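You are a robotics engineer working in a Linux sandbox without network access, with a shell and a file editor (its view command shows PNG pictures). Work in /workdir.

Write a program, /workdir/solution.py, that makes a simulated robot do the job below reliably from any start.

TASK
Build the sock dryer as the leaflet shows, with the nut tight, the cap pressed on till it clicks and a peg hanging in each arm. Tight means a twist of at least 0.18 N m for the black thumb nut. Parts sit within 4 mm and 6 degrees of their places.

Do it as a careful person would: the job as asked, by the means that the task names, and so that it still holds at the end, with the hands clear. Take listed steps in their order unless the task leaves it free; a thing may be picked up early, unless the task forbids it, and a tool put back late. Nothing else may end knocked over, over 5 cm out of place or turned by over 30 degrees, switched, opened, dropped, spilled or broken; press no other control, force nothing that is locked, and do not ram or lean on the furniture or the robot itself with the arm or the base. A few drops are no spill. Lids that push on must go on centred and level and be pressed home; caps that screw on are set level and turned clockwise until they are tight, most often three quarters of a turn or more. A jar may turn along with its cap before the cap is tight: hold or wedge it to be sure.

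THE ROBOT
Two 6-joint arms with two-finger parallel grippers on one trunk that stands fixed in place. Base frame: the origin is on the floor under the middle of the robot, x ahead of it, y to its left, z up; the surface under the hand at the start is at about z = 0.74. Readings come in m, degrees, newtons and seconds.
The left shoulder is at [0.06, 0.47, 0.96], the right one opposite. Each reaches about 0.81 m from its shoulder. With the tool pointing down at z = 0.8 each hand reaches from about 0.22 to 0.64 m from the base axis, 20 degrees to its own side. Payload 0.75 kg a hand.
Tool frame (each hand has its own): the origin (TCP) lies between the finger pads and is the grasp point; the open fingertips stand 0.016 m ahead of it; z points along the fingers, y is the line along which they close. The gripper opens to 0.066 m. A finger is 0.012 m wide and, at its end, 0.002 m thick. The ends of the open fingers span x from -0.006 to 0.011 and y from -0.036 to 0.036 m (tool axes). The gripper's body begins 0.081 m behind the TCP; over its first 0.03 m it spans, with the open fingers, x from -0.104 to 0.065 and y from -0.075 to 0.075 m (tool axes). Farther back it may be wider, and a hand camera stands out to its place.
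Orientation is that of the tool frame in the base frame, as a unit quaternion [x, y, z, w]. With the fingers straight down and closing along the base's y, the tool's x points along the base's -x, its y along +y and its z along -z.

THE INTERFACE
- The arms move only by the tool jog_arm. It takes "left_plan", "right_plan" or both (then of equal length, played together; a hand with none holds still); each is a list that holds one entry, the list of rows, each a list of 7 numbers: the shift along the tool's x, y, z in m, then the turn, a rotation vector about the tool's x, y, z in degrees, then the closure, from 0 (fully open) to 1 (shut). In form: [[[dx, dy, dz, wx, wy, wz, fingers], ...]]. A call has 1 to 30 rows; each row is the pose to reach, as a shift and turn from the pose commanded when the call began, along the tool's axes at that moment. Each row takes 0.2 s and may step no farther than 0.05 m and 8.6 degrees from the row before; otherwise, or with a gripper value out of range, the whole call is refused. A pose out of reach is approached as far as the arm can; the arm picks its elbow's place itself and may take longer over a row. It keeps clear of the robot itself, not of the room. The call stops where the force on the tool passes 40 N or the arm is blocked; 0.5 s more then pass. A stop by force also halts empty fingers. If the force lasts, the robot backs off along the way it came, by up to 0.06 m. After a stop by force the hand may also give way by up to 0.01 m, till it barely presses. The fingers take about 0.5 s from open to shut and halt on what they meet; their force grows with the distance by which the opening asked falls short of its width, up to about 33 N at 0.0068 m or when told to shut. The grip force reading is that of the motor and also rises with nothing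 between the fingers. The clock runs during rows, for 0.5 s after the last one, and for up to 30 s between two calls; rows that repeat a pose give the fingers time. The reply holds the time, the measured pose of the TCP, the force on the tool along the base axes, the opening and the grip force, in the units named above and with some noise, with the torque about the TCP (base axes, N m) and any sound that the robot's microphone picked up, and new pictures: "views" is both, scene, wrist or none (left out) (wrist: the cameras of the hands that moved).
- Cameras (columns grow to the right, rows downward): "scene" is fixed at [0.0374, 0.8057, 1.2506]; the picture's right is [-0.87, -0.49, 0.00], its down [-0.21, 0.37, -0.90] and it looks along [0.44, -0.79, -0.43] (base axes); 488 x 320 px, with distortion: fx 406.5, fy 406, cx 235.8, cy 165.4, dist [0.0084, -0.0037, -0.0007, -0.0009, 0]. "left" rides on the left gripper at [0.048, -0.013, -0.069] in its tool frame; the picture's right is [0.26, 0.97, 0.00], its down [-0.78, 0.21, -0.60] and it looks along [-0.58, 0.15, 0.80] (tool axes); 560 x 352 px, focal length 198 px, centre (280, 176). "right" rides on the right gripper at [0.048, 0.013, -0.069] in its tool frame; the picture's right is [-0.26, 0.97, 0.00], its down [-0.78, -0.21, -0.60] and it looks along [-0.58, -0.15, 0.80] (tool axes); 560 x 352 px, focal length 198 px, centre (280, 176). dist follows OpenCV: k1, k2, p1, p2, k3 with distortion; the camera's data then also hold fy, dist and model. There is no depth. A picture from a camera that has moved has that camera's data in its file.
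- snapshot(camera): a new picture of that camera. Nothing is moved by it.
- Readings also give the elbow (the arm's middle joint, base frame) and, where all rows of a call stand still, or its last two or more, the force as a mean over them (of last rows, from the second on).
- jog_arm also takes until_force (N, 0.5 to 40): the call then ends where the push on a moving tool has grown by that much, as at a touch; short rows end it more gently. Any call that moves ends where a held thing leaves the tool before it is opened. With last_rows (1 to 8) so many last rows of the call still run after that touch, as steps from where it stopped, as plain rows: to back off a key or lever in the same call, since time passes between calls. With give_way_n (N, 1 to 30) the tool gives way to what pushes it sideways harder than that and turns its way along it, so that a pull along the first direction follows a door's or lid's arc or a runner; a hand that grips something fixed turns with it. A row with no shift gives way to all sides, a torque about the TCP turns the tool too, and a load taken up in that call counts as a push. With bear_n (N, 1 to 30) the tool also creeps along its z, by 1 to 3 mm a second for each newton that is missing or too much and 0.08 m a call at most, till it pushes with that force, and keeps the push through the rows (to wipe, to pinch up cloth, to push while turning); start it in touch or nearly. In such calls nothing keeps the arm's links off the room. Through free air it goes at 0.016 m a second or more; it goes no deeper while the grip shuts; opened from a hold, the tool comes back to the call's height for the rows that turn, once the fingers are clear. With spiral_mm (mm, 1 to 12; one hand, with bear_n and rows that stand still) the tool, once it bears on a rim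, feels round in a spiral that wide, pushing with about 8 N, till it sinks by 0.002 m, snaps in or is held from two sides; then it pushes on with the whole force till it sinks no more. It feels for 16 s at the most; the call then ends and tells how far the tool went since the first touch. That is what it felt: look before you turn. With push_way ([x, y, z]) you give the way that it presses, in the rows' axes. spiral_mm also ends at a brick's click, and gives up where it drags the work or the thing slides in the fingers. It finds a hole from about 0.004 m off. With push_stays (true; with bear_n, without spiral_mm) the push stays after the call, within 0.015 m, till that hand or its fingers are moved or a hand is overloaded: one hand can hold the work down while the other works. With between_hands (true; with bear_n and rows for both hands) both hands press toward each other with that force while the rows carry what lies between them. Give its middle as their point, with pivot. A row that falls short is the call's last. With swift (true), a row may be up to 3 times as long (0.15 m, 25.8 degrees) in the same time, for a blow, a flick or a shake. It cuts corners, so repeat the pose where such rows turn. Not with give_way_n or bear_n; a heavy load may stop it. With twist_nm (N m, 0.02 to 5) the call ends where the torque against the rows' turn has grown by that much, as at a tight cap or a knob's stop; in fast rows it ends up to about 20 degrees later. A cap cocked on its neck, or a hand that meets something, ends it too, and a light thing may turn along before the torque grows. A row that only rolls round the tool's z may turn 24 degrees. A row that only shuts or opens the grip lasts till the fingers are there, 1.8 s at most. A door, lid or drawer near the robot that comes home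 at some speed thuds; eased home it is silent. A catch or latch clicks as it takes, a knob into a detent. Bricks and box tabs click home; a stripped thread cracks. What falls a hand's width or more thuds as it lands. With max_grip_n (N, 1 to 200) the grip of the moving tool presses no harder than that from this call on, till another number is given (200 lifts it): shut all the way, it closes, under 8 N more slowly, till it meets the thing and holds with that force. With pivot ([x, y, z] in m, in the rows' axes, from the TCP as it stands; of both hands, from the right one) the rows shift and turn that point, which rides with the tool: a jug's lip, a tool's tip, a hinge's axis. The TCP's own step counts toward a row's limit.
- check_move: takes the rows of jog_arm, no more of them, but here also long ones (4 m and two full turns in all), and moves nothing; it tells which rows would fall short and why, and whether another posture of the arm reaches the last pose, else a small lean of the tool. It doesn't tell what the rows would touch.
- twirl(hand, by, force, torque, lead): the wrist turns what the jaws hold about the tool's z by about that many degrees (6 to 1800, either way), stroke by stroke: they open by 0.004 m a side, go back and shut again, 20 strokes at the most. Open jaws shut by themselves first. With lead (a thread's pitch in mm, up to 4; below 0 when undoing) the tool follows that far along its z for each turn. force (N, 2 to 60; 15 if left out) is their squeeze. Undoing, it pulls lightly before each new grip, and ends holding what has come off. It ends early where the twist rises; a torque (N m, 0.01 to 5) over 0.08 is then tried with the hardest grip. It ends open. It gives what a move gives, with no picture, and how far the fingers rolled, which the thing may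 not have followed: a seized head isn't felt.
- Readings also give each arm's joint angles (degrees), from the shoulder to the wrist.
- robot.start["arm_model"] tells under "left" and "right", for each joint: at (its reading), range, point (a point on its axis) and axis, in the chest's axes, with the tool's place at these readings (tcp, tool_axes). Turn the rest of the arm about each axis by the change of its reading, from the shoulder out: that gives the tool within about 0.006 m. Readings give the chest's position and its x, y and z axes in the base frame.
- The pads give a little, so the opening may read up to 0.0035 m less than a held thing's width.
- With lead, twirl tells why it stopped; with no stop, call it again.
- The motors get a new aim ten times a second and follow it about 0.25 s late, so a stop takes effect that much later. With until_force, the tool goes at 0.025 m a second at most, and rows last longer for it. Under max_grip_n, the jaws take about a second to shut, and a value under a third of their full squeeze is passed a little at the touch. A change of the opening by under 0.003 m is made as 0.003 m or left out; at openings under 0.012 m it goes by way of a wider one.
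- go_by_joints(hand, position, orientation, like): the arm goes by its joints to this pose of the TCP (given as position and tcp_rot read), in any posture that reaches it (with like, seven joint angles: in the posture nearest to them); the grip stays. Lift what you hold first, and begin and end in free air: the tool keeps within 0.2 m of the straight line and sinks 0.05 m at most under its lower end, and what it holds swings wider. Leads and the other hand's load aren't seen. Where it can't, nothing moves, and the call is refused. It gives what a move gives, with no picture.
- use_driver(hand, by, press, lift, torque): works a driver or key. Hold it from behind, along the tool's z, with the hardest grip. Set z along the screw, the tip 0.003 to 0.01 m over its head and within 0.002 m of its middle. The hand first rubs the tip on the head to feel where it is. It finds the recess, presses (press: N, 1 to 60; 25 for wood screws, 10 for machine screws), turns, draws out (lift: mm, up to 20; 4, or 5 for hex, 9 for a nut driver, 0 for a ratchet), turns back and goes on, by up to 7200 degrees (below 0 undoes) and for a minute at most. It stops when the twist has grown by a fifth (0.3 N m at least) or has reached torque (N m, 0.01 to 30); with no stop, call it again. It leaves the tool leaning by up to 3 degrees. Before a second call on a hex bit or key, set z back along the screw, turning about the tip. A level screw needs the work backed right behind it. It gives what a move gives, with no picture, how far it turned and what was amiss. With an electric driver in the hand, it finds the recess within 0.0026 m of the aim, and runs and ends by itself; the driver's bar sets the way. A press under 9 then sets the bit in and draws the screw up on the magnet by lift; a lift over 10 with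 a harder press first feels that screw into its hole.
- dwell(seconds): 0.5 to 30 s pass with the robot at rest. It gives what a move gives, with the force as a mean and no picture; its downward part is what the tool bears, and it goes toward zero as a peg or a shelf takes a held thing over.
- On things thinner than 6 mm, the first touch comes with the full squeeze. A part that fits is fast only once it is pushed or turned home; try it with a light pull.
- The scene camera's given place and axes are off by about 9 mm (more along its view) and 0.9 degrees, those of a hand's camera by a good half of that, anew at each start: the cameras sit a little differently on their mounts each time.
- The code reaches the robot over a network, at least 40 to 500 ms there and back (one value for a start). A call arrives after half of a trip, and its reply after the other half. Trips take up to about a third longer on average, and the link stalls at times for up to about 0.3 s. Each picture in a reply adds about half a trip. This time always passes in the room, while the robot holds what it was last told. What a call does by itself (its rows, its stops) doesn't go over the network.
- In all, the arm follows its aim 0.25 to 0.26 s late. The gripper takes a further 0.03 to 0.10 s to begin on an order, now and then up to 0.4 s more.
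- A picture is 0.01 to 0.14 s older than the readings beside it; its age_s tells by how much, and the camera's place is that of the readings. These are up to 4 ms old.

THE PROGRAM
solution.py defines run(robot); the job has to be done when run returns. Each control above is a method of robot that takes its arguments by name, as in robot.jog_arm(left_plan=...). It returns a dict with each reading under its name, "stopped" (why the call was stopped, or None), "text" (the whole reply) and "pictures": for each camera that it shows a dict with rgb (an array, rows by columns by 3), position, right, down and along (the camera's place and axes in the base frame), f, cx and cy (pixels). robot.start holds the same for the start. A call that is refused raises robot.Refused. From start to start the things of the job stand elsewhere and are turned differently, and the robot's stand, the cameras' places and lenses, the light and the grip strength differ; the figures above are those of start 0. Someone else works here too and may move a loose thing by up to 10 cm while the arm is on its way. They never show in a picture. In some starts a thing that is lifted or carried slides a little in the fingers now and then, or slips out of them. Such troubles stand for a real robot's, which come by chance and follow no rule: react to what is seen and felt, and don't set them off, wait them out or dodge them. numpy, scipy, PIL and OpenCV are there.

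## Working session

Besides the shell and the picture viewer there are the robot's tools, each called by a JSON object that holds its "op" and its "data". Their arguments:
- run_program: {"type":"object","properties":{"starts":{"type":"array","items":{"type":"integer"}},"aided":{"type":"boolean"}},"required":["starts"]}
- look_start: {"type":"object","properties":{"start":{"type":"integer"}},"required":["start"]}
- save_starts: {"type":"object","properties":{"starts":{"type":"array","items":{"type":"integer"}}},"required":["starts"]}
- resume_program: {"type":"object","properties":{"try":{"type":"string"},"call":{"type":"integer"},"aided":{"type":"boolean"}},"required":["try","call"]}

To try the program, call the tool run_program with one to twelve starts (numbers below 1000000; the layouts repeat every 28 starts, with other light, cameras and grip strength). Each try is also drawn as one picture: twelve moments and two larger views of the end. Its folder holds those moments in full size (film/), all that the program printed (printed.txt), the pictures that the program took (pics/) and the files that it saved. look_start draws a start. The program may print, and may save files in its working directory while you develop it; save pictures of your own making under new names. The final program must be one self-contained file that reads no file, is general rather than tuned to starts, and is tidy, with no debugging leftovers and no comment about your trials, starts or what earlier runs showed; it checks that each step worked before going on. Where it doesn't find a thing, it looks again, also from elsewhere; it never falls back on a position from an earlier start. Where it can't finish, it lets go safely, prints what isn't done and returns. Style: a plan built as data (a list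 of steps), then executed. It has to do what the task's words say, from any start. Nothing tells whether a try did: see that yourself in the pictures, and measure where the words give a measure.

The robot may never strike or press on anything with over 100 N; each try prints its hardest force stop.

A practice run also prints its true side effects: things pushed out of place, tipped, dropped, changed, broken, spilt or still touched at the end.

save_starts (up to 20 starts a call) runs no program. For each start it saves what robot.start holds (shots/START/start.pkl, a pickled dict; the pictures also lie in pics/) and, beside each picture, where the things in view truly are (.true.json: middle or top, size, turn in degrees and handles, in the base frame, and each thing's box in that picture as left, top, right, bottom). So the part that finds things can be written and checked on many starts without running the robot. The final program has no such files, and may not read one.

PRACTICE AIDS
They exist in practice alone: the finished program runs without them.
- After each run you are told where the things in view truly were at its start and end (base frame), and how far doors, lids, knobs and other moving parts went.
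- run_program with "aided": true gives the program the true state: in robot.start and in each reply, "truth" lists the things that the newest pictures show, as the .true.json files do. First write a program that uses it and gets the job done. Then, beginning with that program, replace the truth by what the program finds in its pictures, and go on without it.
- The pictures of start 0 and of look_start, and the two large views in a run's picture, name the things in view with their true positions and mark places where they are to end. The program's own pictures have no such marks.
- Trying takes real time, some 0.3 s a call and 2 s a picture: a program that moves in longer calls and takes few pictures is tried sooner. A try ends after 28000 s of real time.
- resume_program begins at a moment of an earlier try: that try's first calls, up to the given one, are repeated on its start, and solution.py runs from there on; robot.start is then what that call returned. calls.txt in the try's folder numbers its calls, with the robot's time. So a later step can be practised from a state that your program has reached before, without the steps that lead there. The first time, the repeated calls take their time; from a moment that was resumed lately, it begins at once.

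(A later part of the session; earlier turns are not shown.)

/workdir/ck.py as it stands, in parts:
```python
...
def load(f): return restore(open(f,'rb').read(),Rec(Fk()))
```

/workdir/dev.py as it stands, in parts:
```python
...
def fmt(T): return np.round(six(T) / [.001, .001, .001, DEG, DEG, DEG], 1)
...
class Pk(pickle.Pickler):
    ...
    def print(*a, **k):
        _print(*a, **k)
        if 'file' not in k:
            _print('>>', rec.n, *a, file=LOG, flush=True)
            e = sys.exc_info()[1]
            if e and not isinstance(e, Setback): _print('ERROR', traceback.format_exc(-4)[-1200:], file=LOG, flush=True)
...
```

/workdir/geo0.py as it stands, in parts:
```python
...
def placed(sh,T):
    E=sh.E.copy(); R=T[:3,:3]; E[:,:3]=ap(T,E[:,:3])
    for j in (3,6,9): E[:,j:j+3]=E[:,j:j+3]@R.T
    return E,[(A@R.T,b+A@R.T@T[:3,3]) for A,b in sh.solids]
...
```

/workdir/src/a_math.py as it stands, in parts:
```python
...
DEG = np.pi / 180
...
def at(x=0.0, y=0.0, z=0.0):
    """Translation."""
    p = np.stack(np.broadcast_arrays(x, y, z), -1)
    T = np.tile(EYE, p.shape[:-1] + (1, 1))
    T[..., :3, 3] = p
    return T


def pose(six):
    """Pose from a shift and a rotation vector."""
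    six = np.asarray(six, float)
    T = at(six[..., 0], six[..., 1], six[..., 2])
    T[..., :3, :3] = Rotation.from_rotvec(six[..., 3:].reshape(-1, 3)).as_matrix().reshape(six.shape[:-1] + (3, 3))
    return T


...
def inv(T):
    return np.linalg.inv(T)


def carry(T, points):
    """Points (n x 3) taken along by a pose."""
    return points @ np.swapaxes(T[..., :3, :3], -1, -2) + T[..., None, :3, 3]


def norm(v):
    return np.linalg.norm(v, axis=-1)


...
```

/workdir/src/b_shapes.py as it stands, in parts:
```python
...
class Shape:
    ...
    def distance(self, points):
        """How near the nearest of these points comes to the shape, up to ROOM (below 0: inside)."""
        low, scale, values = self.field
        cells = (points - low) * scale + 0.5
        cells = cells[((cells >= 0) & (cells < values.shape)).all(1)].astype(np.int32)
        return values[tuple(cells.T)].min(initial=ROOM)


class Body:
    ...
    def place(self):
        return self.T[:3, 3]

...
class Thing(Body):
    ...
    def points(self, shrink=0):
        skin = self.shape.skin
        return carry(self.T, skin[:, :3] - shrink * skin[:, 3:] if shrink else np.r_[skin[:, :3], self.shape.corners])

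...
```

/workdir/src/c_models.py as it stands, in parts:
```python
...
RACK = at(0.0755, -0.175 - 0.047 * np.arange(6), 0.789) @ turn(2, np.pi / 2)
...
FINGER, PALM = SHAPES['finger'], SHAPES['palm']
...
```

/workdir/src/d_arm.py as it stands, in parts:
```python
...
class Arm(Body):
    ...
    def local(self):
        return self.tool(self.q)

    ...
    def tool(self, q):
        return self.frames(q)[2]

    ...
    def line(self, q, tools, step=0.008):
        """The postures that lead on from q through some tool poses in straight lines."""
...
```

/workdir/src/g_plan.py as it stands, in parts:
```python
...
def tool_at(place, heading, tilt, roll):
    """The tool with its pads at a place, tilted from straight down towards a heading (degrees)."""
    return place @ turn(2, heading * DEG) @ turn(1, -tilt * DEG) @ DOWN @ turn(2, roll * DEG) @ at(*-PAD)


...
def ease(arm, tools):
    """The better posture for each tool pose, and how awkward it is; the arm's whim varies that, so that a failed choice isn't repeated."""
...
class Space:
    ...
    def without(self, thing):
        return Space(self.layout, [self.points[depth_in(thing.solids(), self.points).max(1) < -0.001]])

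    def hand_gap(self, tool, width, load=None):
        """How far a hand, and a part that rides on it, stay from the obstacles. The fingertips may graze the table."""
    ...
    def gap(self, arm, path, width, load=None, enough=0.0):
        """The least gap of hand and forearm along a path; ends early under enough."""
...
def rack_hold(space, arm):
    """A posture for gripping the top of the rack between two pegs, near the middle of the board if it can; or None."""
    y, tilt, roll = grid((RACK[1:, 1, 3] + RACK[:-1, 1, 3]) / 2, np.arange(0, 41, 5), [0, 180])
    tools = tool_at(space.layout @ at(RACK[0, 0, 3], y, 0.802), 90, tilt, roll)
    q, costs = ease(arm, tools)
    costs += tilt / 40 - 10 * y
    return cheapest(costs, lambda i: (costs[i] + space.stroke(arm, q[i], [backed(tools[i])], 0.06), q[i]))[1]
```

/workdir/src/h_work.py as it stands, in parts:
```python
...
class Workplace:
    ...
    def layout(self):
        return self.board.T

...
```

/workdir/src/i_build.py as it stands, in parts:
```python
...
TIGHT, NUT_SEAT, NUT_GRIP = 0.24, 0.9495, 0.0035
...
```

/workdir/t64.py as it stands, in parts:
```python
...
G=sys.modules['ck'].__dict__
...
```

```bash
cd /workdir; export OMP_NUM_THREADS=1 OPENBLAS_NUM_THREADS=1; cat ck.py t64.py | head -80; cat dev.py; cat src/a_math.py
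```

```text
import glob,sys
for f in sorted(glob.glob('src/[a-k]_*.py')): exec(compile(open(f).read(),f,'exec'))
exec(open('dev.py').read())
class Fk:
    start=None; Refused=KeyError
def load(f): return restore(open(f,'rb').read(),Rec(Fk()))
from off import *
G=sys.modules['ck'].__dict__
Fk.start=pickle.load(open('shots/0/start.pkl','rb'))
def world(x,y,upto):
    b=Builder(Rec(Fk())); b.board=Thing('board',at(x,y)); b.stand=Thing('mast',EYE,b.board)
    for a in b.arms: a.q=b.posture(a,*HOME)
    b.loose=[Thing('peg', T,b.board) for T in RACK]
    for step in PLAN[1:upto]:
        if step.action is Builder.tighten: continue
        b.placed[step.name]=Thing(step.kind,step.seat if step.kind!='nut' else at(z=NUT_SEAT),b.placed.get(step.base,b.stand))
        if step.kind=='peg': b.loose.pop(0)
    return b
def level(b,part,step):
    c=Chooser(b.space(),b.arms,part.kind,b.placed.get(step.base,b.stand).T@step.seat,step.depth+HOVER)
    for lv,f in enumerate((lambda:c.from_table(b.space(),[part]),lambda:c.from_table(b.space(),[part],daring=True),lambda:c.from_table(b.space(brushed=set(b.things())-{part}),[part],daring=True))):
        if f(): return str(lv)
    return '-'
if __name__=='__main__':
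  G['say']=lambda *a:None
  kind=sys.argv[1]; i=dict(nut=12,cap=14)[kind]
  for mx,my in eval(sys.argv[2]):
    print(kind,mx,my)
    for nx in (.11,.118,.126,.14,.155):
      out=[]
      for ny in (-.05,-.1,-.14,-.176,-.22,-.28,-.34,-.4,-.45):
        b=world(mx,my,i); part=Thing(kind,b.layout@at(nx,ny,(.757 if kind=='nut' else .759)-.009*(nx>.135))); b.loose.append(part)
        out.append(level(b,part,PLAN[i]))
      print(nx,*out,flush=True)


import sys, fcntl, pickle, time, traceback, os, io, base64
np.set_printoptions(precision=3, suppress=True, linewidth=200)
LOG = None
CAP = [3600]
def say(*a):
    print(*a, file=LOG, flush=True) if LOG else print(*a)
class Rec:
    def __init__(s, robot, n0=0): s.r, s.start, s.Refused, s.log, s.n, s.t = robot, robot.start, robot.Refused, [], n0, 0
    def __getattr__(s, name):
        if name.startswith('__'): raise AttributeError(name)
        def f(**kw):
            r = getattr(s.r, name)(**kw); s.n += 1; s.t = r.get('time_s', s.t)
            s.log = [(s.n, name, kw, {k: ({c: {**p, 'rgb': cv2.imencode('.png', p['rgb'])[1]} for c, p in v.items()} if k == 'pictures' else v) for k, v in r.items()})]
            with open('log.pk', 'ab') as f: pickle.dump(s.log[0], f)
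            if s.n > CAP[0]: raise RuntimeError('too many calls')
            if r.get('stopped'): say('   STOP', s.n, name, r['stopped'])
            for k in r:
                if 'heard' in k or 'reach' in k: say('   NOTE', s.n, k, r[k])
            return r
        return f
def fmt(T): return np.round(six(T) / [.001, .001, .001, DEG, DEG, DEG], 1)
def overlay(p, things, free, sc=2):
    im = cv2.resize(np.clip(p.tones[..., ::-1], 0, 255).astype(np.uint8), None, fx=sc, fy=sc, interpolation=cv2.INTER_CUBIC)
    for t in things:
        for u in p.project(carry(t.T, p.outline(t, things)[:, :3]))[0]:
            cv2.circle(im, tuple(np.round((u + .5) * sc - .5).astype(int)), 1, (0, 0, 255) if t is free else (0, 255, 0), -1)
    return im
def wrap_method(cls, name):
    def deco(f):
        old = getattr(cls, name); setattr(cls, name, lambda self, *a, **k: f(old, self, *a, **k))
    return deco
@wrap_method(Workplace, 'sight')
def _(old, self, pictures, part=None, *a, **k):
    T, S, t = part and part.T, self.stand.T, time.time()
    with open(f's{self.robot.n:04d}.pkl', 'wb') as f: Pk(f).dump(((self, part, a, [p.n for p in pictures]), self.robot.n))
    old(self, pictures, part, *a, **k)
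    say('   sight', self.robot.n, f'{part.kind} {part.rating:.2f} {fmt(inv(T) @ part.T)}' if part else '', f'stand {self.stand.rating:.2f}', fmt(inv(self.layout) @ self.stand.T)[[0, 1, 5]], f'board {self.board.rating:.2f}', np.round(self.board.place[:2] * 1000, 1),
        *[f'{p.arm.side[0]} {1000 * apart(p.T, p.home)[0]:.1f}' for p in pictures], f'{time.time() - t:.1f}s')
    things = list(dict.fromkeys([*self.things(), *[part] * bool(part)]))
    cv2.imwrite(f'o{self.robot.n:04d}.jpg', np.hstack([overlay(p, things, part) for p in pictures[:3]]), [cv2.IMWRITE_JPEG_QUALITY, 75])
@wrap_method(Picture, '__init__')
def _(old, self, arm, data): old(self, arm, data); self.n = arm.robot.n
@wrap_method(Workplace, 'gather')
def _(old, self, pictures, kinds):
    with open(f'g{self.robot.n:04d}.pkl', 'wb') as f: Pk(f).dump(((self, list(kinds), [(p.n, p.T) for p in pictures]), self.robot.n))
    n = len(self.loose)
    with open(f'/tmp/gather{os.getpid() % 3}.lock', 'w') as lock:
        fcntl.flock(lock, fcntl.LOCK_EX); old(self, pictures, kinds)
    say('   gather', self.robot.n, len(pictures), *[f'{t.kind}:{t.rating:.2f}' + (f'@{np.round(t.place, 3)} up {t.T[2, 2]:.1f}' if len(kinds) == 1 else '') for t in self.loose[n:]], 'missing', [k for k in COUNTS if self.missing(k)])
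@wrap_method(Chooser, 'from_table')
def _(old, self, space, parts, **k):
    t = time.time(); c = old(self, space, parts, **k)
    if c: say(f'   pick {time.time() - t:.1f}s', c.arm.side, k, 'skew', round(apart(c.aim, c.grasp)[1] / DEG), 'w', c.width, round(c.opening, 3), 'part', np.round(c.part.place, 3), 'pad', np.round(carry(c.aim, PAD[None])[0], 3), 'z', np.round(c.arm.tool(c.q)[:3, 2], 2), 'q', np.round(c.q / DEG))
    return c
@wrap_method(Chooser, 'from_hand')
def _(old, self, arm):
    t = time.time(); c = old(self, arm)
    say(f'   from_hand {time.time() - t:.1f}s', arm.side, c and (c[0], (np.round(c[1][0] / DEG), np.round(c[1][1][2, 3], 3)) if not c[0] else (np.round(carry(c[1][0], PAD[None])[0], 3), c[1][1])))
    return c
@wrap_method(Arm, 'take')
def _(old, self, part, aim, grasp, width):
    m = fmt(inv(self.T) @ aim); r = old(self, part, aim, grasp, width); say('   take', self.robot.n, self.side, r, width, self.width, m); return r
@wrap_method(Builder, 'rub')
def _(old, self, arm, goal, radius, deeper):
    a = offset(arm.held, goal)[0]; old(self, arm, goal, radius, deeper); say('   rub', self.robot.n, round(radius * 1000, 1), np.round(1000 * a, 1), np.round(1000 * offset(arm.held, goal)[0], 1))
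@wrap_method(Builder, 'lower')
def _(old, self, arm, goal, *a):
    s = offset(arm.held, goal)[0]; r = old(self, arm, goal, *a); say('   lower', self.robot.n, r, np.round(1000 * s, 1), np.round(1000 * offset(arm.held, goal)[0], 1)); return r
@wrap_method(Builder, 'accept')
def _(old, self, step, part, goal):
    s, l = offset(part, goal); r = old(self, step, part, goal); say('   accept', r, np.round(1000 * s, 1), round(l / DEG, 1), round(part.rating, 2)); return r
@wrap_method(Workplace, 'find_again')
def _(old, self, body, pictures):
    T = body.T; old(self, body, pictures); say('   again', self.robot.n, body.kind, round(body.rating, 2), fmt(inv(T) @ body.T))
class Pk(pickle.Pickler):
    def persistent_id(s, o):
        if isinstance(o, Rec): return ('robot',)
        if isinstance(o, Shape): return ('shape', next(k for k, v in SHAPES.items() if v is o))
        if isinstance(o, type) and globals().get(o.__name__) is o and o.__name__ in ('Builder', 'Arm', 'Thing', 'Body'): return ('class', o.__name__)
def checkpoint(b, name):
    with open(f'ck_{name}.pkl', 'wb') as f: Pk(f).dump((b, b.robot.n))
    say('CK', name, 'call', b.robot.n, 't', round(b.robot.t), time.strftime('%H:%M:%S'))
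def restore(data, rec):
    u = pickle.Unpickler(io.BytesIO(data)); u.persistent_load = lambda i: rec if i[0] == 'robot' else SHAPES[i[1]] if i[0] == 'shape' else globals()[i[1]]
    b, rec.n = u.load()
    for a in b.arms: a.__dict__.setdefault('whim', np.zeros((2, 6))); a.__dict__.setdefault('anchored', True); a.__dict__.setdefault('gains', np.ones(3, np.float32))
    return b
_print = print
def steps(b, first=0, last=99):
    for i, step in list(enumerate(PLAN))[first:last]:
        ok = attempt(b, step, 10)
        checkpoint(b, f'{i:02d}')
        if not ok:
            print('FAILED', i, step.name)
            break
    else: print('DONE', round(b.robot.t))
    attempt(b, Step('clear', clear_hands), 3)
def run(robot):
    global LOG, print
    LOG = open('trace.txt', 'w')
    def print(*a, **k):
        _print(*a, **k)
        if 'file' not in k:
            _print('>>', rec.n, *a, file=LOG, flush=True)
            e = sys.exc_info()[1]
            if e and not isinstance(e, Setback): _print('ERROR', traceback.format_exc(-4)[-1200:], file=LOG, flush=True)
    rec = Rec(robot)
    with open('log.pk', 'wb') as f: pickle.dump(robot.start, f)
    try:
        b = restore(base64.b64decode(RESUME), rec) if RESUME else Builder(rec)
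        if RESUME: [a.read(robot.start) for a in b.arms]
        script(b)
    except Exception:
        print(traceback.format_exc(-4)[-1200:])
@wrap_method(Arm, 'twist')
def _(old, self, point):
    t = old(self, point); say('   wind', self.robot.n, round(t, 2), self.force, self.width, self.other.force); return t
@wrap_method(Builder, 'straighten')
def _(old, self, arm, spoke):
    f = lambda: f'{six(inv(spoke.home) @ spoke.local)[5] / DEG:.1f} ({spoke.rating:.2f})'
    a = f(); old(self, arm, spoke); say('   straighten', self.robot.n, a, f())
@wrap_method(Builder, 'slide_board')
def _(old, self, d):
    try: old(self, d)
    finally: say('   slid', self.robot.n, d, fmt(inv(self.first_layout) @ self.layout))
from collections import namedtuple
from contextlib import suppress
from functools import cache, cached_property, partial
from itertools import product

import cv2
import numpy as np
from scipy.linalg import block_diag
from scipy.ndimage import uniform_filter
from scipy.sparse.csgraph import dijkstra
from scipy.spatial.transform import Rotation

DEG = np.pi / 180
EYE = np.eye(4)


# ---------------------------------------------------------------- poses (4 x 4, or stacks of them)

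def turn(axis, angle):
    """Rotation about x, y or z (0, 1, 2)."""
    angle = np.asarray(angle, float)
    T = np.tile(EYE, angle.shape + (1, 1))
    i, j = (axis + 1) % 3, (axis + 2) % 3
    T[..., i, i] = T[..., j, j] = np.cos(angle)
    T[..., j, i] = np.sin(angle)
    T[..., i, j] = -T[..., j, i]
    return T


def at(x=0.0, y=0.0, z=0.0):
    """Translation."""
    p = np.stack(np.broadcast_arrays(x, y, z), -1)
    T = np.tile(EYE, p.shape[:-1] + (1, 1))
    T[..., :3, 3] = p
    return T


def pose(six):
    """Pose from a shift and a rotation vector."""
    six = np.asarray(six, float)
    T = at(six[..., 0], six[..., 1], six[..., 2])
    T[..., :3, :3] = Rotation.from_rotvec(six[..., 3:].reshape(-1, 3)).as_matrix().reshape(six.shape[:-1] + (3, 3))
    return T


def six(T):
    """Shift and rotation vector of a pose."""
    w = Rotation.from_matrix(T[..., :3, :3].reshape(-1, 3, 3)).as_rotvec()
    return np.concatenate([T[..., :3, 3], w.reshape(T.shape[:-2] + (3,))], -1)


def inv(T):
    return np.linalg.inv(T)


def carry(T, points):
    """Points (n x 3) taken along by a pose."""
    return points @ np.swapaxes(T[..., :3, :3], -1, -2) + T[..., None, :3, 3]


def norm(v):
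    return np.linalg.norm(v, axis=-1)


def apart(A, B):
    """Distance and angle between two poses."""
    d = six(inv(A) @ B)
    return norm(d[..., :3]), norm(d[..., 3:])


def near(A, B, distance, degrees):
    shift, angle = apart(A, B)
    return shift < distance and angle < degrees * DEG


def about(points, T):
    """The motion T, made about some points in place of the origin."""
    shift = at(*np.moveaxis(points, -1, 0))
    return shift @ T @ inv(shift)


def blend(A, B, count):
    """Poses along the straight way from A (left out) to B."""
    return A @ pose(np.linspace(0, 1, count + 1)[1:, None] * six(inv(A) @ B))


def wrap(angle, period=2 * np.pi):
    return (angle + period / 2) % period - period / 2


def ramp(x, zero, one):
    return np.clip((x - zero) / (one - zero), 0, 1)


def grid(*axes):
    """All combinations of the given values, one array for each."""
    return [a.ravel() for a in np.meshgrid(*axes, indexing='ij')]


def in_batches(function, array, size):
    return np.concatenate([function(array[i:i + size]) for i in range(0, len(array), size)])


# ---------------------------------------------------------------- kinematics

SHOULDER = np.array([0.06, 0.47, 0.96])
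UPPER_ARM, ELBOW_OFFSET, FOREARM, WRIST = 0.3, 0.05955, 0.3, 0.1998
LOW = np.array([-175, -104, 2, -175, -105, -175]) * DEG
HIGH = np.array([175, 70, 178, 175, 122, 175]) * DEG
FLANGE = at(WRIST) @ turn(1, 90 * DEG)
DOWN = turn(1, 180 * DEG)


def links(q, shoulder):
    """Frames of upper arm, forearm and tool."""
    upper = shoulder @ turn(2, q[..., 0]) @ turn(1, q[..., 1])
    fore = upper @ at(ELBOW_OFFSET, 0, UPPER_ARM) @ turn(1, q[..., 2] - 90 * DEG)
    tool = fore @ at(FOREARM) @ turn(0, q[..., 3]) @ turn(1, q[..., 4]) @ turn(0, q[..., 5]) @ FLANGE
    return upper, fore, tool


def joints_for(tool, shoulder):
    """Both postures of the wrist that reach a pose (nan where it is out of reach)."""
    W = inv(shoulder) @ tool @ inv(FLANGE)
    x, y, z = np.moveaxis(W[..., :3, 3], -1, 0)
    r, upper = np.hypot(x, y), np.hypot(UPPER_ARM, ELBOW_OFFSET)
    d = np.hypot(r, z)
    cosine = (upper ** 2 + d ** 2 - FOREARM ** 2) / (2 * upper * d)
    lean = np.arctan2(r, z) - np.arccos(np.where(abs(cosine) < 1, cosine, np.nan))
    pitch = np.arctan2(upper * np.cos(lean) - z, r - upper * np.sin(lean))
    waist, lift = np.arctan2(y, x), lean - np.arctan2(ELBOW_OFFSET, UPPER_ARM)
    M = turn(1, -pitch) @ turn(2, -waist) @ W
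    bend = np.arccos(np.clip(M[..., 0, 0], -1, 1))
    return np.stack([np.stack([waist, lift, pitch + 90 * DEG - lift, np.arctan2(s * M[..., 1, 0], -s * M[..., 2, 0]),
                               s * bend, np.arctan2(s * M[..., 0, 1], s * M[..., 0, 2])], -1) for s in (1, -1)])
```

```bash
cd /workdir; grep -v "sight.*stand" runs/034_start110/trace.txt | tail -40 | cut -c1-220; ls runs/034_start110 | grep -v "^o\|^s0\|^s1\|^g" ; ls runs/034_start110/film
```

```text
   from_hand 0.4s left (np.int64(1), (array([0.015, 0.   , 0.01 ]), np.float64(0.0129)))
   take 728 right True 0.0129 0.0129 [ 0.2 -0.4  0.1  0.1 -0.  -0.1]
   from_hand 0.0s right (0, (array([ 47.,  49.,  79., -10., -37., -80.]), np.float64(0.916)))
   lower 756 True [ 0.2 -0.1 21.9] [0.3 0.1 1. ]
   accept True [ 0.5 -0.1  1.3] 2.7 0.84
CK 09 call 765 t 1338 08:15:24
   pick 4.9s left {'daring': True} skew 6 w 0.008 0.025 part [0.741 0.333 0.749] pad [-0.051  0.005 -0.008] z [ 0.65  0.02 -0.76] q [-20.  65.  50.  28.  32. 147.]
   take 777 left True 0.008 0.0079 [-0.9 -0.8  0.3  0.1 -0.2 -0.1]
   from_hand 0.1s left (np.int64(1), (array([-0.02,  0.  ,  0.01]), np.float64(0.0092)))
   take 793 right True 0.0092 0.0079 [0.1 0.1 0.6 0.1 0.2 0. ]
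   from_hand 0.0s right (0, (array([ 49.,  43.,  59., -27.,  42.,  40.]), np.float64(0.916)))
   lower 828 True [ 0.3 -1.5 22. ] [ 0.3 -0.8  1.1]
   accept True [1.2 0.6 1.4] 3.1 0.78
CK 10 call 837 t 1489 08:17:31
   pick 2.0s right {} skew 0 w 0.0542 0.066 part [ 0.582 -0.287  0.753] pad [-0.    -0.     0.004] z [ 0.49  0.59 -0.64] q [  8.  43. 100. -80. -29.  50.]
   take 849 right True 0.0542 0.0488 [ 0.7  0.7 -0.4 -0.1 -0.   0.4]
   from_hand 0.1s right (0, (array([ 44.,  50.,  44., -10.,  39.,  15.]), np.float64(0.936)))
   rub 873 0.4 [-0.3  0.7 40.4] [ 0.6 -2.2 37.1]
   rub 877 0.4 [ 0.6  0.3 34.9] [ 0.4  0.3 33.2]
   lower 893 True [-0.1  0.1 39.8] [0.9 0.2 2.5]
   accept True [0.2 0.2 1.4] 0.6 0.72
CK 11 call 901 t 1612 08:19:27
   pick 0.1s right {} skew 0 w 0.0312 0.047 part [ 0.478 -0.194  0.757] pad [0.    0.    0.005] z [ 0.84  0.21 -0.5 ] q [ 42.  39. 121.  36. -40. -12.]
   take 913 right True 0.0312 0.031 [-0.7  0.6 -0.6 -0.2  0.1  0.1]
   from_hand 0.0s right (0, (array([ 48.,  46.,  54., -43.,  32.,  53.]), np.float64(0.957)))
   lower 949 True [-0.2  0.5 27. ] [0.3 0.3 0.8]
   accept True [ 0.1 -0.4  0.5] 0.8 0.76
CK 12 call 958 t 1704 08:20:43
>> 959 tighten the nut: no hand can swing round the nut
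>> 959 tighten the nut: no hand can swing round the nut
>> 959 tighten the nut: no hand can swing round the nut
>> 959 tighten the nut: no hand can swing round the nut
>> 959 tighten the nut: no hand can swing round the nut
>> 959 tighten the nut: no hand can swing round the nut
>> 959 tighten the nut: no hand can swing round the nut
>> 959 tighten the nut: no hand can swing round the nut
>> 959 tighten the nut: no hand can swing round the nut
>> 959 tighten the nut: no hand can swing round the nut
CK 13 call 959 t 1706 08:20:51
>> 959 FAILED 13 tighten the nut
calls.txt
ck_00.pkl
ck_01.pkl
ck_02.pkl
ck_03.pkl
ck_04.pkl
ck_05.pkl
ck_06.pkl
ck_07.pkl
ck_08.pkl
ck_09.pkl
ck_10.pkl
ck_11.pkl
ck_12.pkl
ck_13.pkl
film
film.png
log.pk
pics
printed.txt
solution.py
trace.txt
00_0s.png
01_39s.png
02_96s.png
03_176s.png
04_284s.png
05_403s.png
06_624s.png
07_867s.png
08_1080s.png
09_1263s.png
10_1553s.png
11_1723s.png
```

```bash
cd /workdir; export OMP_NUM_THREADS=1 OPENBLAS_NUM_THREADS=1; cat > t89.py <<'E'
from t64 import *
G['say']=lambda *a:None
b=load('runs/034_start110/ck_12.pkl')
nut=b.placed['nut']; print(nut.place, fmt(b.layout), fmt(inv(b.layout)@b.stand.T))
space=b.space().without(nut)
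for arm in b.arms:
    arm.whim=np.zeros((2,6))
    print(arm.side, fmt(pose(arm.errors[:6])), np.round(arm.errors[6:18]/DEG,1))
    hs=np.arange(0,360,10)
    print('   ',*[f'{h//10:2d}' for h in hs])
    for tilt in range(20,101,10):
        for roll in (0,180):
            tools=tool_at(at(*nut.place[:2],NUT_SEAT+NUT_GRIP),hs,tilt,roll)
            q,c=ease(arm,tools)
            print(f'{tilt:3d}',*[' .' if c[i]==np.inf else (' x' if space.gap(arm,q[i],.046)<.002 else f'{c[i]:2.0f}') for i in range(len(hs))],roll)
E
python3 t89.py; cat src/b_shapes.py | sed -n 1,155p | grep -n "PAD\|FINGER\|PALM" ; sed -n 1,84p src/c_models.py
```

```text
[0.591 0.022 0.957] [590.5  21.5  -0.    0.   -0.    0. ] [ 0.3  0.4  0.2  0.  -0.  -3.7]
left [-2.4  1.1  0.4 -0.   0.2 -0.1] [-0.  -0.1 -0.   0.4 -2.  -2.   0.  -0.  -0.1  0.  -0.1  0. ]
     0  1  2  3  4  5  6  7  8  9 10 11 12 13 14 15 16 17 18 19 20 21 22 23 24 25 26 27 28 29 30 31 32 33 34 35
 20  .  .  .  .  .  .  .  .  .  .  .  .  .  .  .  .  .  .  .  .  .  .  .  .  .  .  .  .  .  .  .  .  .  .  .  . 0
 20  .  .  .  .  .  .  .  .  .  .  .  .  .  .  .  .  .  .  .  .  .  .  .  .  .  .  .  .  .  .  .  .  .  .  .  . 180
 30  .  .  .  .  .  .  .  .  .  .  .  .  .  .  .  .  .  .  .  .  .  .  .  .  .  .  .  .  .  .  .  .  .  .  .  . 0
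 30  .  .  .  .  .  .  .  .  .  .  .  .  .  .  .  .  .  .  .  .  .  .  .  .  .  .  .  .  .  .  .  .  .  .  .  . 180
 40  .  .  .  .  .  .  .  .  .  .  .  .  .  .  .  .  .  .  .  .  .  .  .  .  .  .  .  .  .  .  x  x  x  x  x  . 0
 40  .  .  .  .  .  .  .  .  .  .  .  .  .  .  .  .  .  .  .  .  .  .  .  .  .  .  .  .  .  2  1  x  .  x  x  x 180
 50  x  .  .  .  .  .  .  .  .  .  .  .  .  .  .  .  .  .  .  .  .  .  .  .  .  .  .  .  x  0  0  x  x  x  x  x 0
 50  x  .  .  .  .  .  .  .  .  .  .  .  .  .  .  .  .  .  .  .  .  .  .  .  .  .  .  .  x  0  0  0  .  x  x  x 180
 60  x  .  .  .  .  .  .  .  .  .  .  .  .  .  .  .  .  .  .  .  .  .  .  .  .  .  .  .  x  x  x  x  x  x  x  x 0
 60  x  .  .  .  .  .  .  .  .  .  .  .  .  .  .  .  .  .  .  .  .  .  .  .  .  .  .  x  x  0  0  x  .  1  x  x 180
 70  x  x  .  .  .  .  .  .  .  .  .  .  .  .  .  .  .  .  .  .  .  .  .  .  .  .  .  x  x  x  0  x  .  x  x  0 0
 70  x  x  .  .  .  .  .  .  .  .  .  .  .  .  .  .  .  .  .  .  .  .  .  .  .  .  .  x  x  x  0  x  .  x  x  0 180
 80  x  x  .  .  .  .  .  .  .  .  .  .  .  .  .  .  .  .  .  .  .  .  .  .  .  .  .  x  x  x  x  x  x  x  x  x 0
 80  0  x  .  .  .  .  .  .  .  .  .  .  .  .  .  .  .  .  .  .  .  .  .  .  .  .  .  x  x  x  0  x  .  x  x  x 180
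 90  x  x  .  .  .  .  .  .  .  .  .  .  .  .  .  .  .  .  .  .  .  .  .  .  .  .  .  x  x  x  x  x  x  x  x  x 0
 90  x  x  .  .  .  .  .  .  .  .  .  .  .  .  .  .  .  .  .  .  .  .  .  .  .  .  .  x  x  x  x  x  .  x  x  x 180
100  x  .  .  .  .  .  .  .  .  .  .  .  .  .  .  .  .  .  .  .  .  .  .  .  .  .  .  x  x  x  x  x  x  x  x  x 0
100  x  .  .  .  .  .  .  .  .  .  .  .  .  .  .  .  .  .  .  .  .  .  .  .  .  .  .  .  x  x  x  x  .  x  x  x 180
right [-5.   0.9  1.1 -0.3 -0.1  0.3] [ 0.   0.4 -0.3 -1.  -2.5 -0.8  0.  -0.1 -0.1 -0.1 -0.2  0. ]
     0  1  2  3  4  5  6  7  8  9 10 11 12 13 14 15 16 17 18 19 20 21 22 23 24 25 26 27 28 29 30 31 32 33 34 35
 20  .  .  .  .  .  .  .  .  .  .  .  .  .  .  .  .  .  .  .  .  .  .  .  .  .  .  .  .  .  .  .  .  .  .  .  . 0
 20  .  .  .  .  .  .  .  .  .  .  .  .  .  .  .  .  .  .  .  .  .  .  .  .  .  .  .  .  .  .  .  .  .  .  .  . 180
 30  .  .  .  .  .  .  .  .  .  .  .  .  .  .  .  .  .  .  .  .  .  .  .  .  .  .  .  .  .  .  .  .  .  .  .  . 0
 30  .  .  .  .  .  .  .  .  .  .  .  .  .  .  .  .  .  .  .  .  .  .  .  .  .  .  .  .  .  .  .  .  .  .  .  . 180
 40  .  .  .  .  .  .  .  .  .  .  .  .  .  .  .  .  .  .  .  .  .  .  .  .  .  .  .  .  .  .  .  .  .  .  .  . 0
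 40  .  .  .  .  .  .  .  .  .  .  .  .  .  .  .  .  .  .  .  .  .  .  .  .  .  .  .  .  .  .  .  .  .  .  .  . 180
 50  .  .  1  0  x  x  x  .  .  .  .  .  .  .  .  .  .  .  .  .  .  .  .  .  .  .  .  .  .  .  .  .  .  .  .  . 0
 50  .  .  x  x  .  1  x  x  .  .  .  .  .  .  .  .  .  .  .  .  .  .  .  .  .  .  .  .  .  .  .  .  .  .  .  . 180
 60  .  x  x  x  x  x  x  x  x  .  .  .  .  .  .  .  .  .  .  .  .  .  .  .  .  .  .  .  .  .  .  .  .  .  .  . 0
 60  .  0  0  1  x  1  0  x  x  .  .  .  .  .  .  .  .  .  .  .  .  .  .  .  .  .  .  .  .  .  .  .  .  .  .  . 180
 70  x  x  x  x  .  x  x  x  x  .  .  .  .  .  .  .  .  .  .  .  .  .  .  .  .  .  .  .  .  .  .  .  .  .  .  . 0
 70  x  x  x  x  .  2  x  x  x  .  .  .  .  .  .  .  .  .  .  .  .  .  .  .  .  .  .  .  .  .  .  .  .  .  .  . 180
 80  x  x  x  x  x  x  x  x  x  .  .  .  .  .  .  .  .  .  .  .  .  .  .  .  .  .  .  .  .  .  .  .  .  .  .  . 0
 80  1  x  x  x  x  1  0  x  x  .  .  .  .  .  .  .  .  .  .  .  .  .  .  .  .  .  .  .  .  .  .  .  .  .  .  . 180
 90  x  x  x  x  x  x  x  x  x  .  .  .  .  .  .  .  .  .  .  .  .  .  .  .  .  .  .  .  .  .  .  .  .  .  .  . 0
 90  x  x  x  x  .  x  x  x  x  .  .  .  .  .  .  .  .  .  .  .  .  .  .  .  .  .  .  .  .  .  .  .  .  .  .  . 180
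100  .  x  x  x  x  x  x  x  x  .  .  .  .  .  .  .  .  .  .  .  .  .  .  .  .  .  .  .  .  .  .  .  .  .  .  . 0
100  .  x  x  x  .  x  x  x  x  .  .  .  .  .  .  .  .  .  .  .  .  .  .  .  .  .  .  .  .  .  .  .  .  .  .  . 180


# ---------------------------------------------------------------- the parts and the gripper

TABLE, BOARD = 0.740, 0.749
BOARD_SPAN, TABLE_EDGE, SIDE_WALL = (-0.195, 0.1345, -0.44, 0.4395), -0.24, -0.705
BASE_RADIUS, BASE_TOP, HEXAGON_TOP, MAST_TOP = 0.071, 0.761, 0.926, 0.971
SOCKET, TENON, RING = 0.020, -0.051, 0.041
RACK = at(0.0755, -0.175 - 0.047 * np.arange(6), 0.789) @ turn(2, np.pi / 2)


def leaflet_edge(y):
    """How far behind the mast the leaflet may begin."""
    return 0.17 + 1.2 * np.maximum(y + 0.1, 0)


def make_parts():
    """Board, rim and mast have their origin under the mast, the parts at their middle."""
    board = Shape(0.008).box(*BOARD_SPAN, TABLE, BOARD, rims=(False, True), sides=False)
    board.skin = []
    for x in (0.0161, 0.0681):
        board.box(x - 0.004, x + 0.004, 0.1554, 0.4245, BOARD, 0.7696, rims=(False, True))
    board.box(0.0582, 0.0922, -0.4352, -0.1502, 0.7995, 0.8065)
    for y in (-0.4352, -0.158):
        board.box(0.0582, 0.0922, y, y + 0.0078, BOARD, 0.7995, rims=(False, False))

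    rim = Shape(0.008).box(*BOARD_SPAN, TABLE, BOARD, rims=(False, True), sides=False).hole(ring(BASE_RADIUS, BASE_TOP, 60)[::-1])

    mast = Shape(0.004).post(BASE_RADIUS, BOARD, BASE_TOP, 60, rims=(False, True)).post(0.0068, 0.769, 0.924, 6, rims=(False, False))
    mast.loft(ring(BASE_RADIUS, BASE_TOP, 12), ring(0.01, 0.769, 12), rims=(False, False), sides=False)
    mast.post(0.0039, 0.928, MAST_TOP, 12, rims=(False, True))

    dish = Shape(0.003, 'teal').loft(ring(0.0395, -0.021, 60), ring(0.046, -0.0011, 60), solid=False).hole(ring(0.0427, -0.0011, 60))
    dish.post(0.0395, -0.021, -0.0164, 60, rims=(False, False), sides=False).hole(ring(0.0394, -0.0164, 60))
    for a in np.arange(12) * 30 * DEG:
        wall = [carry(turn(2, a), oblong(r - 0.003, r - 0.001, -0.26 * r, 0.26 * r, z)) for r, z in ((0.0415, -0.0164), (0.045, -0.0011))]
        dish.loft(*wall, rims=(False, False), sides=False)
    dish.post(0.0127, -0.0164, 0.021, rims=(False, True)).hole(ring(0.007, 0.021, 24)).hole(ring(0.007, -0.021, 24), -1)

    sleeve = Shape(0.003, 'white').post(0.013, -0.021, 0.021).hole(ring(0.007, 0.021, 24)).hole(ring(0.007, -0.021, 24), -1)

    hub = Shape(0.003, 'teal').post(0.029, -0.0117, 0.0117, 48)
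    hub.hole(ring(0.0069, 0.0117, 6, start=30 * DEG)).hole(ring(0.0069, -0.0117, 6, start=30 * DEG), -1)
    for a in np.arange(6) * 60 * DEG:
        hub.hole(carry(turn(2, a), oblong(SOCKET - 0.0045, SOCKET + 0.0045, -0.0045, 0.0045, 0.0117)))
    for radius in (SOCKET - 0.0042, SOCKET + 0.0046):
        hub.hole(ring(radius, -0.0117), -1, ABSENT)

    arm = Shape(0.003, 'white').box(-0.055, 0.03, -0.0046, 0.0046, 0.0031, 0.016).box(-0.055, -0.047, -0.0043, 0.0043, -0.0145, 0.0031)
    arm.post(0.0132, 0.0031, 0.016, x=RING).hole(ring(0.0074, 0.016, 24, RING)).hole(ring(0.0074, 0.0031, 24, RING), -1)

    disc = Shape(0.003, 'yellow').post(0.0271, -0.0047, 0.0047, 48).hole(ring(0.0042, 0.0047, 16)).hole(ring(0.0042, -0.0047, 16), -1)

    nut = Shape(0.003, 'black').post(0.0156, -0.0018, 0.008).post(0.0075, -0.008, -0.0018, rims=(True, False)).hole(ring(0.004, 0.008, 16))

    cap = Shape(0.003, 'teal').post(0.0085, -0.010, 0.004, rims=(True, False)).loft(ring(0.0085, 0.004), ring(0.005, 0.01), rims=(False, True))

    peg = Shape(0.003, 'pink').post(0.011, 0.018, 0.0287).post(0.0066, 0.009, 0.018, rims=(True, False))
    peg.box(-0.0054, 0.0054, -0.0036, 0.0036, -0.018, 0.009, rims=(False, False))
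    peg.loft(oblong(-0.0038, 0.0038, -0.0036, 0.0036, -0.03), oblong(-0.0054, 0.0054, -0.0036, 0.0036, -0.018), rims=(True, False))

    return dict(board=board.done(), rim=rim.done(), mast=mast.done(), dish=dish.done([(0, 0.008)]), sleeve=sleeve.done([(0, 0.008)]),
                hub=hub.done([(0, 0.008)]), arm=arm.done([(RING, 0.008)]), disc=disc.done([(0, 0.005)]),
                nut=nut.done([(0, 0.005)]), cap=cap.done(), peg=peg.done())


def make_hand():
    """One finger (its inner face at y = 0) and the gripper's body, in the tool frame."""
    tip, waist = oblong(-0.001, 0.011, 0, 0.002, 0.016), oblong(-0.013, 0.025, 0.004, 0.021, -0.04)
    bulge, root = oblong(-0.016, 0.034, 0.004, 0.026, -0.05), oblong(-0.018, 0.034, 0.005, 0.027, -0.063)
    finger = Shape(0.02).loft(waist, tip).loft(bulge, waist).loft(root, bulge).box(-0.018, 0.025, 0.005, 0.027, -0.081, -0.063)
    body = Shape(0.02).box(-0.026, 0.03, -0.075, 0.075, -0.124, -0.081).box(-0.032, 0.032, -0.032, 0.032, -0.225, -0.124)
    body.box(-0.104, -0.026, -0.024, 0.024, -0.14, -0.094).box(0.03, 0.065, -0.025, 0.025, -0.09, -0.064)
    return dict(finger=finger.done(), palm=body.done())


def hand_at(tool, width):
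    """Body and fingers of a gripper."""
    return [Thing('palm', tool)] + [Thing('finger', tool @ side @ at(0, width / 2)) for side in (EYE, np.diag([1.0, -1, 1, 1]))]


SHAPES = make_parts() | make_hand()
FINGER, PALM = SHAPES['finger'], SHAPES['palm']
OPEN, PAD = 0.066, np.array([0.005, 0, 0.011])
```

```bash
cd /workdir; export OMP_NUM_THREADS=1 OPENBLAS_NUM_THREADS=1; cat > t89.py <<'E'
from t64 import *
G['say']=lambda *a:None
b=load('runs/034_start110/ck_12.pkl')
nut=b.placed['nut']
for n,t in b.placed.items(): print(n, fmt(inv(b.stand.T)@t.T))
space=b.space().without(nut)
arm=b.arms[0]; arm.whim=np.zeros((2,6))
for tilt in (40,50,60,70,80):
    hs=np.arange(270,360,10)
    tools=tool_at(at(*nut.place[:2],NUT_SEAT+NUT_GRIP),hs,tilt,0)
    q,c=ease(arm,tools)
    print(tilt,[round(1000*float(space.gap(arm,q[i],.046,enough=-1)),1) for i in range(len(hs))],[round(1000*float(space.hand_gap(tools[i],.046)),1) for i in range(len(hs))])
    T=tools[5]; local=carry(inv(T),space.points); L=np.c_[local[:,0],abs(local[:,1])-.023,local[:,2]]
    d=np.array([FINGER.distance(L[i:i+1]) if norm(L[i])<.05 else 1 for i in range(len(L))]); print('   ',d.min(),space.points[d.argmin()]-nut.place)
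E
python3 t89.py; sed -n 1,155p src/b_shapes.py
```

```text
dish [  0.1  -0.1 790.2   0.    0.    0. ]
lower sleeve [ -0.3   0.2 831.9  -0.2  -0.3  -0. ]
upper sleeve [ -0.2   0.1 873.8   0.2   0.4  -0. ]
hub [ -0.1  -0.2 907.5   0.1  -0.1  30. ]
arm 1 [ 61.9  35.2 914.7  -1.2   2.9  29.9]
arm 2 [ 62.1 -36.  914.4   1.1   3.  -29.9]
arm 3 [ -0.1  71.1 914.6  -3.2   1.5  90.2]
arm 4 [ -0.1 -71.8 914.7   2.2   2.  -89.8]
arm 5 [-61.5  35.7 915.2  -2.7   1.4 149.1]
arm 6 [ -61.7  -35.5  914.6    3.6    2.1 -150.2]
disc [  0.2   0.4 938.3  -0.   -0.    0. ]
nut [  0.   0. 957.  -0.   0.  -0.]
40 [27.0, 27.0, 27.0, 1.9, 1.4, 1.4, 1.9, 1.7, 27.0] [1.9, 1.9, 1.9, 1.9, 1.4, 1.4, 1.9, 1.7, 2.8]
    0.001352660357952118 [-0.017 -0.019 -0.014]
50 [27.0, 1.6, 2.6, 2.8, 1.9, 1.9, 1.6, 1.9, 1.9] [1.6, 1.6, 2.6, 2.8, 1.9, 1.9, 1.6, 1.9, 1.9]
    0.0019289562478661537 [-0.017 -0.019 -0.014]
60 [27.0, 1.6, 1.9, 1.9, 1.6, 1.7, 1.9, 1.6, 1.6] [2.2, 1.6, 1.9, 1.9, 1.6, 1.7, 1.9, 1.6, 1.6]
    0.0017345217056572437 [ 0.017  0.02  -0.014]
70 [-8.4, -8.4, 1.9, 2.8, -6.9, -8.8, -8.8, -8.4, 2.2] [-8.4, -8.4, 1.9, 2.8, -6.9, -8.8, -8.8, -8.4, 2.2]
    0.0019289562478661537 [-0.012 -0.019 -0.014]
80 [-15.9, -11.0, 1.6, 1.6, -8.3, -15.9, -15.9, -11.0, 1.7] [-15.9, -11.0, 1.6, 1.6, -8.3, -15.9, -15.9, -11.0, 1.7]
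    0.001790192211046815 [ 0.002  0.027 -0.014]


# ---------------------------------------------------------------- shapes

ROOM = 0.03
# Styles of edges: a rounded one shows only in outline, and an absent one marks a face as plain.
SHARP, ROUNDED, ABSENT = 0, 1, -1


def ring(radius, z, corners=36, x=0.0, y=0.0, start=0.0):
    a = start + np.arange(corners) * 2 * np.pi / corners
    return np.c_[x + radius * np.cos(a), y + radius * np.sin(a), np.full(corners, z)]


def oblong(x0, x1, y0, y1, z):
    return np.array([[x0, y0, z], [x1, y0, z], [x1, y1, z], [x0, y1, z]], float)


def unit(v):
    return v / norm(v)[..., None]


def along(a, b, step):
    """Evenly spread points between a and b."""
    count = int(norm(b - a) / step + 0.37) + 1
    return a + (b - a) * ((np.arange(count) + 0.5) / count)[:, None]


def depth_in(solids, points):
    """How far each point lies inside each convex solid (below 0: outside)."""
    planes = solids.reshape(-1, 4).astype(np.float32)
    heights = planes[:, :3] @ points.T.astype(np.float32) + planes[:, 3:]
    return -heights.reshape(solids.shape[:2] + (-1,)).max(1).T


class Shape:
    """Edge samples (point, direction, two face normals, style, piece), skin samples (point, normal) and convex solids."""

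    def __init__(self, step, colour=None):
        self.step, self.colour = step, colour
        self.edges, self.skin, self.solids, self.balls, self.corners = [], [], [], [], []

    def line(self, a, b, normal, other, style=SHARP):
        self.edges += [[*p, *unit(b - a), *normal, *other, style, len(self.solids)] for p in along(a, b, self.step)]

    def hole(self, outline, up=1, style=SHARP):
        for a, b in zip(outline, np.roll(outline, -1, 0)):
            self.line(a, b, (0, 0, up), (0, 0, up), style)
        return self

    def loft(self, low, high, rims=(True, True), sides=True, solid=True):
        """A convex body between two level outlines."""
        count, middle = len(low), (low + high) / 2
        out = unit(np.cross(np.roll(middle, -1, 0) - middle, high - low))
        for i in range(count):
            j = (i + 1) % count
            for outline, up, drawn in zip((low, high), (-1, 1), rims):
                if drawn:
                    self.line(outline[i], outline[j], (0, 0, up), out[i])
            if sides:
                self.line(low[i], high[i], out[i - 1], out[i], ROUNDED if count >= 12 else SHARP)
            if count < 16 or i % 2:
                for share in along(np.zeros(1), np.ones(1), 0.005 / norm(high[i] - low[i])):
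                    self.skin += [[*p, *out[i]] for p in along(*(low + share * (high - low))[[i, j]], 0.005)]
        if solid:
            few = slice(None, None, max(1, count // 12))
            normals = np.r_[out[few], [[0, 0, -1], [0, 0, 1]]]
            planes = np.c_[normals, -(normals * np.r_[low[few], low[:1], high[:1]]).sum(1)]
            planes[:-2, 3] += 0.03 * norm(low[0] - low.mean(0)) * (count >= 12)
            self.solids.append(planes[np.arange(14) % len(planes)])
            self.corners += [*low[few], *high[few]]
            self.balls.append([*middle.mean(0), norm(np.r_[low, high] - middle.mean(0)).max()])
            for outline, up in ((low, -1), (high, 1)):
                x, y = grid(*[along(outline[:, k].min()[None], outline[:, k].max()[None], 0.005)[:, 0] for k in (0, 1)])
                face = np.c_[x, y, np.full(len(x), outline[0, 2])]
                self.skin += [[*p, 0, 0, up] for p in face[depth_in(self.solids[-1][None], face)[:, 0] > -1e-4]]
        return self

    def box(self, x0, x1, y0, y1, z0, z1, **options):
        return self.loft(oblong(x0, x1, y0, y1, z0), oblong(x0, x1, y0, y1, z1), **options)

    def post(self, radius, z0, z1, corners=36, x=0.0, **options):
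        return self.loft(ring(radius, z0, corners, x), ring(radius, z1, corners, x), **options)

    def done(self, bores=()):
        """Drops the samples that lie inside the body or over a bore (x, radius)."""
        for name in ('edges', 'skin', 'solids', 'balls', 'corners'):
            setattr(self, name, np.array(getattr(self, name), float))
        points, split = self.edges[:, :3], 4e-4 * (self.edges[:, 6:9] - self.edges[:, 9:12])
        buried = np.maximum(depth_in(self.solids, points + split), depth_in(self.solids, points - split)).max(1)
        self.edges = self.edges[(buried < 1e-4) | (self.edges[:, 12] == ROUNDED)]
        keep = depth_in(self.solids, self.skin[:, :3] + 5e-4 * self.skin[:, 3:]).max(1) < 0
        for x, radius in bores:
            keep &= np.hypot(self.skin[:, 0] - x, self.skin[:, 1]) > radius
        self.skin = self.skin[keep]
        return self

    @cached_property
    def field(self):
        low, high = self.corners.min(0) - ROOM, self.corners.max(0) + ROOM
        cell = norm(high - low) / 150
        axes = [np.arange(a, b, cell) for a, b in zip(low, high)]
        depth = [depth_in(self.solids, np.transpose(grid([x], *axes[1:]))).max(1) for x in axes[0]]
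        return low.astype(np.float32), np.float32(1 / cell), -np.reshape(depth, [len(a) for a in axes])

    def distance(self, points):
        """How near the nearest of these points comes to the shape, up to ROOM (below 0: inside)."""
        low, scale, values = self.field
        cells = (points - low) * scale + 0.5
        cells = cells[((cells >= 0) & (cells < values.shape)).all(1)].astype(np.int32)
        return values[tuple(cells.T)].min(initial=ROOM)


class Body:
    """Something with a pose T. It may ride on a base, and it may have a home pose from which it strays little."""
    base = home = None

    def __init__(self, local, base=None):
        self.local, self.base = local, base

    @property
    def T(self):
        return self.base.T @ self.local if self.base else self.local

    @property
    def place(self):
        return self.T[:3, 3]

    def ride(self, base):
        self.local, self.base = inv(base.T) @ self.T if base else self.T, base
        return self

    def chain(self):
        return [self] + (self.base.chain() if self.base else [])


class Thing(Body):
    """A body with a shape."""

    def __init__(self, kind, local, base=None):
        super().__init__(local, base)
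        self.kind, self.shape, self.rating = kind, SHAPES[kind], 0

    def skin(self):
        return np.c_[carry(self.T, self.shape.skin[:, :3]), self.shape.skin[:, 3:] @ self.T[:3, :3].T]

    def points(self, shrink=0):
        skin = self.shape.skin
        return carry(self.T, skin[:, :3] - shrink * skin[:, 3:] if shrink else np.r_[skin[:, :3], self.shape.corners])

    def solids(self):
        return self.shape.solids @ inv(self.T)

    def balls(self):
        return np.c_[carry(self.T, self.shape.balls[:, :3]), self.shape.balls[:, 3]]
```

```bash
cd /workdir; export OMP_NUM_THREADS=1 OPENBLAS_NUM_THREADS=1; grep -n "slid\|CK\|>>" runs/034_start41/trace.txt | cut -c1-150 | tail -40; cat lg.py; cat > t90.py <<'E'
from t64 import *
G['say']=lambda *a:None
b=load('runs/034_start41/ck_20.pkl')
arm=b.arms[1]; arm.whim=np.zeros((2,6))
print(fmt(b.layout),fmt(b.first_layout))
q=rack_hold(b.space(),arm); print(np.round(q/DEG), fmt(inv(b.layout)@arm.tool(q)))
way=(b.first_layout@RACK[0])[:3,3]-(b.layout@RACK[0])[:3,3]; print(way)
for f in (.25,.5,.75,1):
    try: print(f,np.round(arm.line(q,[at(*way*f)@arm.tool(q)],.004)[-1]/DEG))
    except Setback as e: print(f,e)
E
python3 t90.py
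```

```text
66:CK 05 call 415 t 767 08:07:10
77:CK 06 call 459 t 853 08:08:21
88:CK 07 call 508 t 941 08:09:19
105:>> 584 arm 4: the arm has shifted in the hand
115:CK 08 call 636 t 1210 08:13:41
126:CK 09 call 682 t 1306 08:14:49
132:>> 712 arm 6: the arm needs a new grip
148:>> 772 arm 6: the arm is not seen in its seat
151:CK 10 call 782 t 1556 08:17:56
164:CK 11 call 838 t 1658 08:19:40
165:>> 839 nut: no nut can be taken
183:   slid 909 0.065 [-34.9 -14.9   0.1   0.    0.   -4.1]
184:>> 909 nut: no nut can be taken
217:CK 12 call 1033 t 2093 08:25:04
434:CK 13 call 1442 t 2840 08:46:57
447:CK 14 call 1491 t 2931 08:48:27
459:CK 15 call 1536 t 3035 08:49:49
464:>> 1553 peg 2: the peg needs a new grip
482:CK 16 call 1621 t 3229 08:51:52
500:>> 1714 peg 3: the left arm was stopped
505:>> 1746 peg 3: the peg needs a new grip
527:CK 17 call 1833 t 3730 08:59:56
534:>> 1858 peg 4: the peg has shifted in the hand
543:CK 18 call 1892 t 3868 09:01:44
554:CK 19 call 1935 t 3974 09:03:14
564:>> 1987 peg 6: the peg has shifted in the hand
579:CK 20 call 2061 t 4255 09:07:15
588:   slid 2155 0 [-33.6 -17.5   0.1   0.    0.   -4.2]
589:>> 2155 leave the board in its place: the board does not slide
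598:   slid 2247 0 [-34.5 -17.4   0.3  -0.    0.   -4.3]
599:>> 2247 leave the board in its place: the board does not slide
608:   slid 2340 0 [-33.5 -17.3   0.4  -0.   -0.   -4.2]
609:>> 2340 leave the board in its place: the board does not slide
618:   slid 2437 0 [-31.8 -16.9   0.1  -0.    0.   -4. ]
619:>> 2437 leave the board in its place: the board does not slide
628:   slid 2538 0 [-30.8 -17.4   0.3  -0.   -0.   -3.9]
629:>> 2538 leave the board in its place: the board does not slide
632:   slid 2567 0 [-0.  -5.2  0.3 -0.  -0.  -0.8]
633:CK 21 call 2567 t 5448 09:17:15
634:>> 2567 DONE 5448
import pickle,sys,glob,numpy as np
run=glob.glob(f'runs/{sys.argv[1]}')[0]
f=open(run+'/log.pk','rb'); start=pickle.load(f); log=[]
try:
    while 1: log.append(pickle.load(f))
except EOFError: pass
a,b=int(sys.argv[2]),int(sys.argv[3]); names=sys.argv[4:]
for n,name,kw,r in log:
    if a<=n<=b:
        side='left' if 'left_plan' in kw or kw.get('hand')=='left' or kw.get('camera')=='left' else 'right'
        rows=len(kw.get(side+'_plan',[[]])[0])
        if name in('jog_arm','go_by_joints'): print(n,side[0],rows,r['time_s'],r[side+'_position'],'F',r[side+'_contact_force'],'w',r[side+'_width'],'q',np.round(np.delete(r[side+'_joint angles'],2)).astype(int).tolist(),r['stopped'] or '',[r[k] for k in r if 'heard' in k] or '')
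        else: print(n,name,side[0] if name=='snapshot' else '',[r[k] for k in r if 'heard' in k] or '')
        t=[(t['name'],t['centre'],t['yaw'],t['tilt']) for t in r.get('truth',[]) if any(x in t['name'] for x in names)]
        if t and (name=='snapshot' or 'all' in names): print('     ',t)
[503.    3.9   0.1   0.    0.   -4.1] [537.   20.6   0.    0.    0.    0.1]
[ 28.  55.  49.   0.  77. 121.] [  75.5 -203.5  813.  -127.3 -127.3    0. ]
[ 0.047  0.022 -0.   ]
0.25 [ 27.  59.  40.   0.  81. 121.]
0.5 [ 27.  65.  28.   0.  87. 121.]
0.75 the right arm cannot reach that far
1 the right arm cannot reach that far
```

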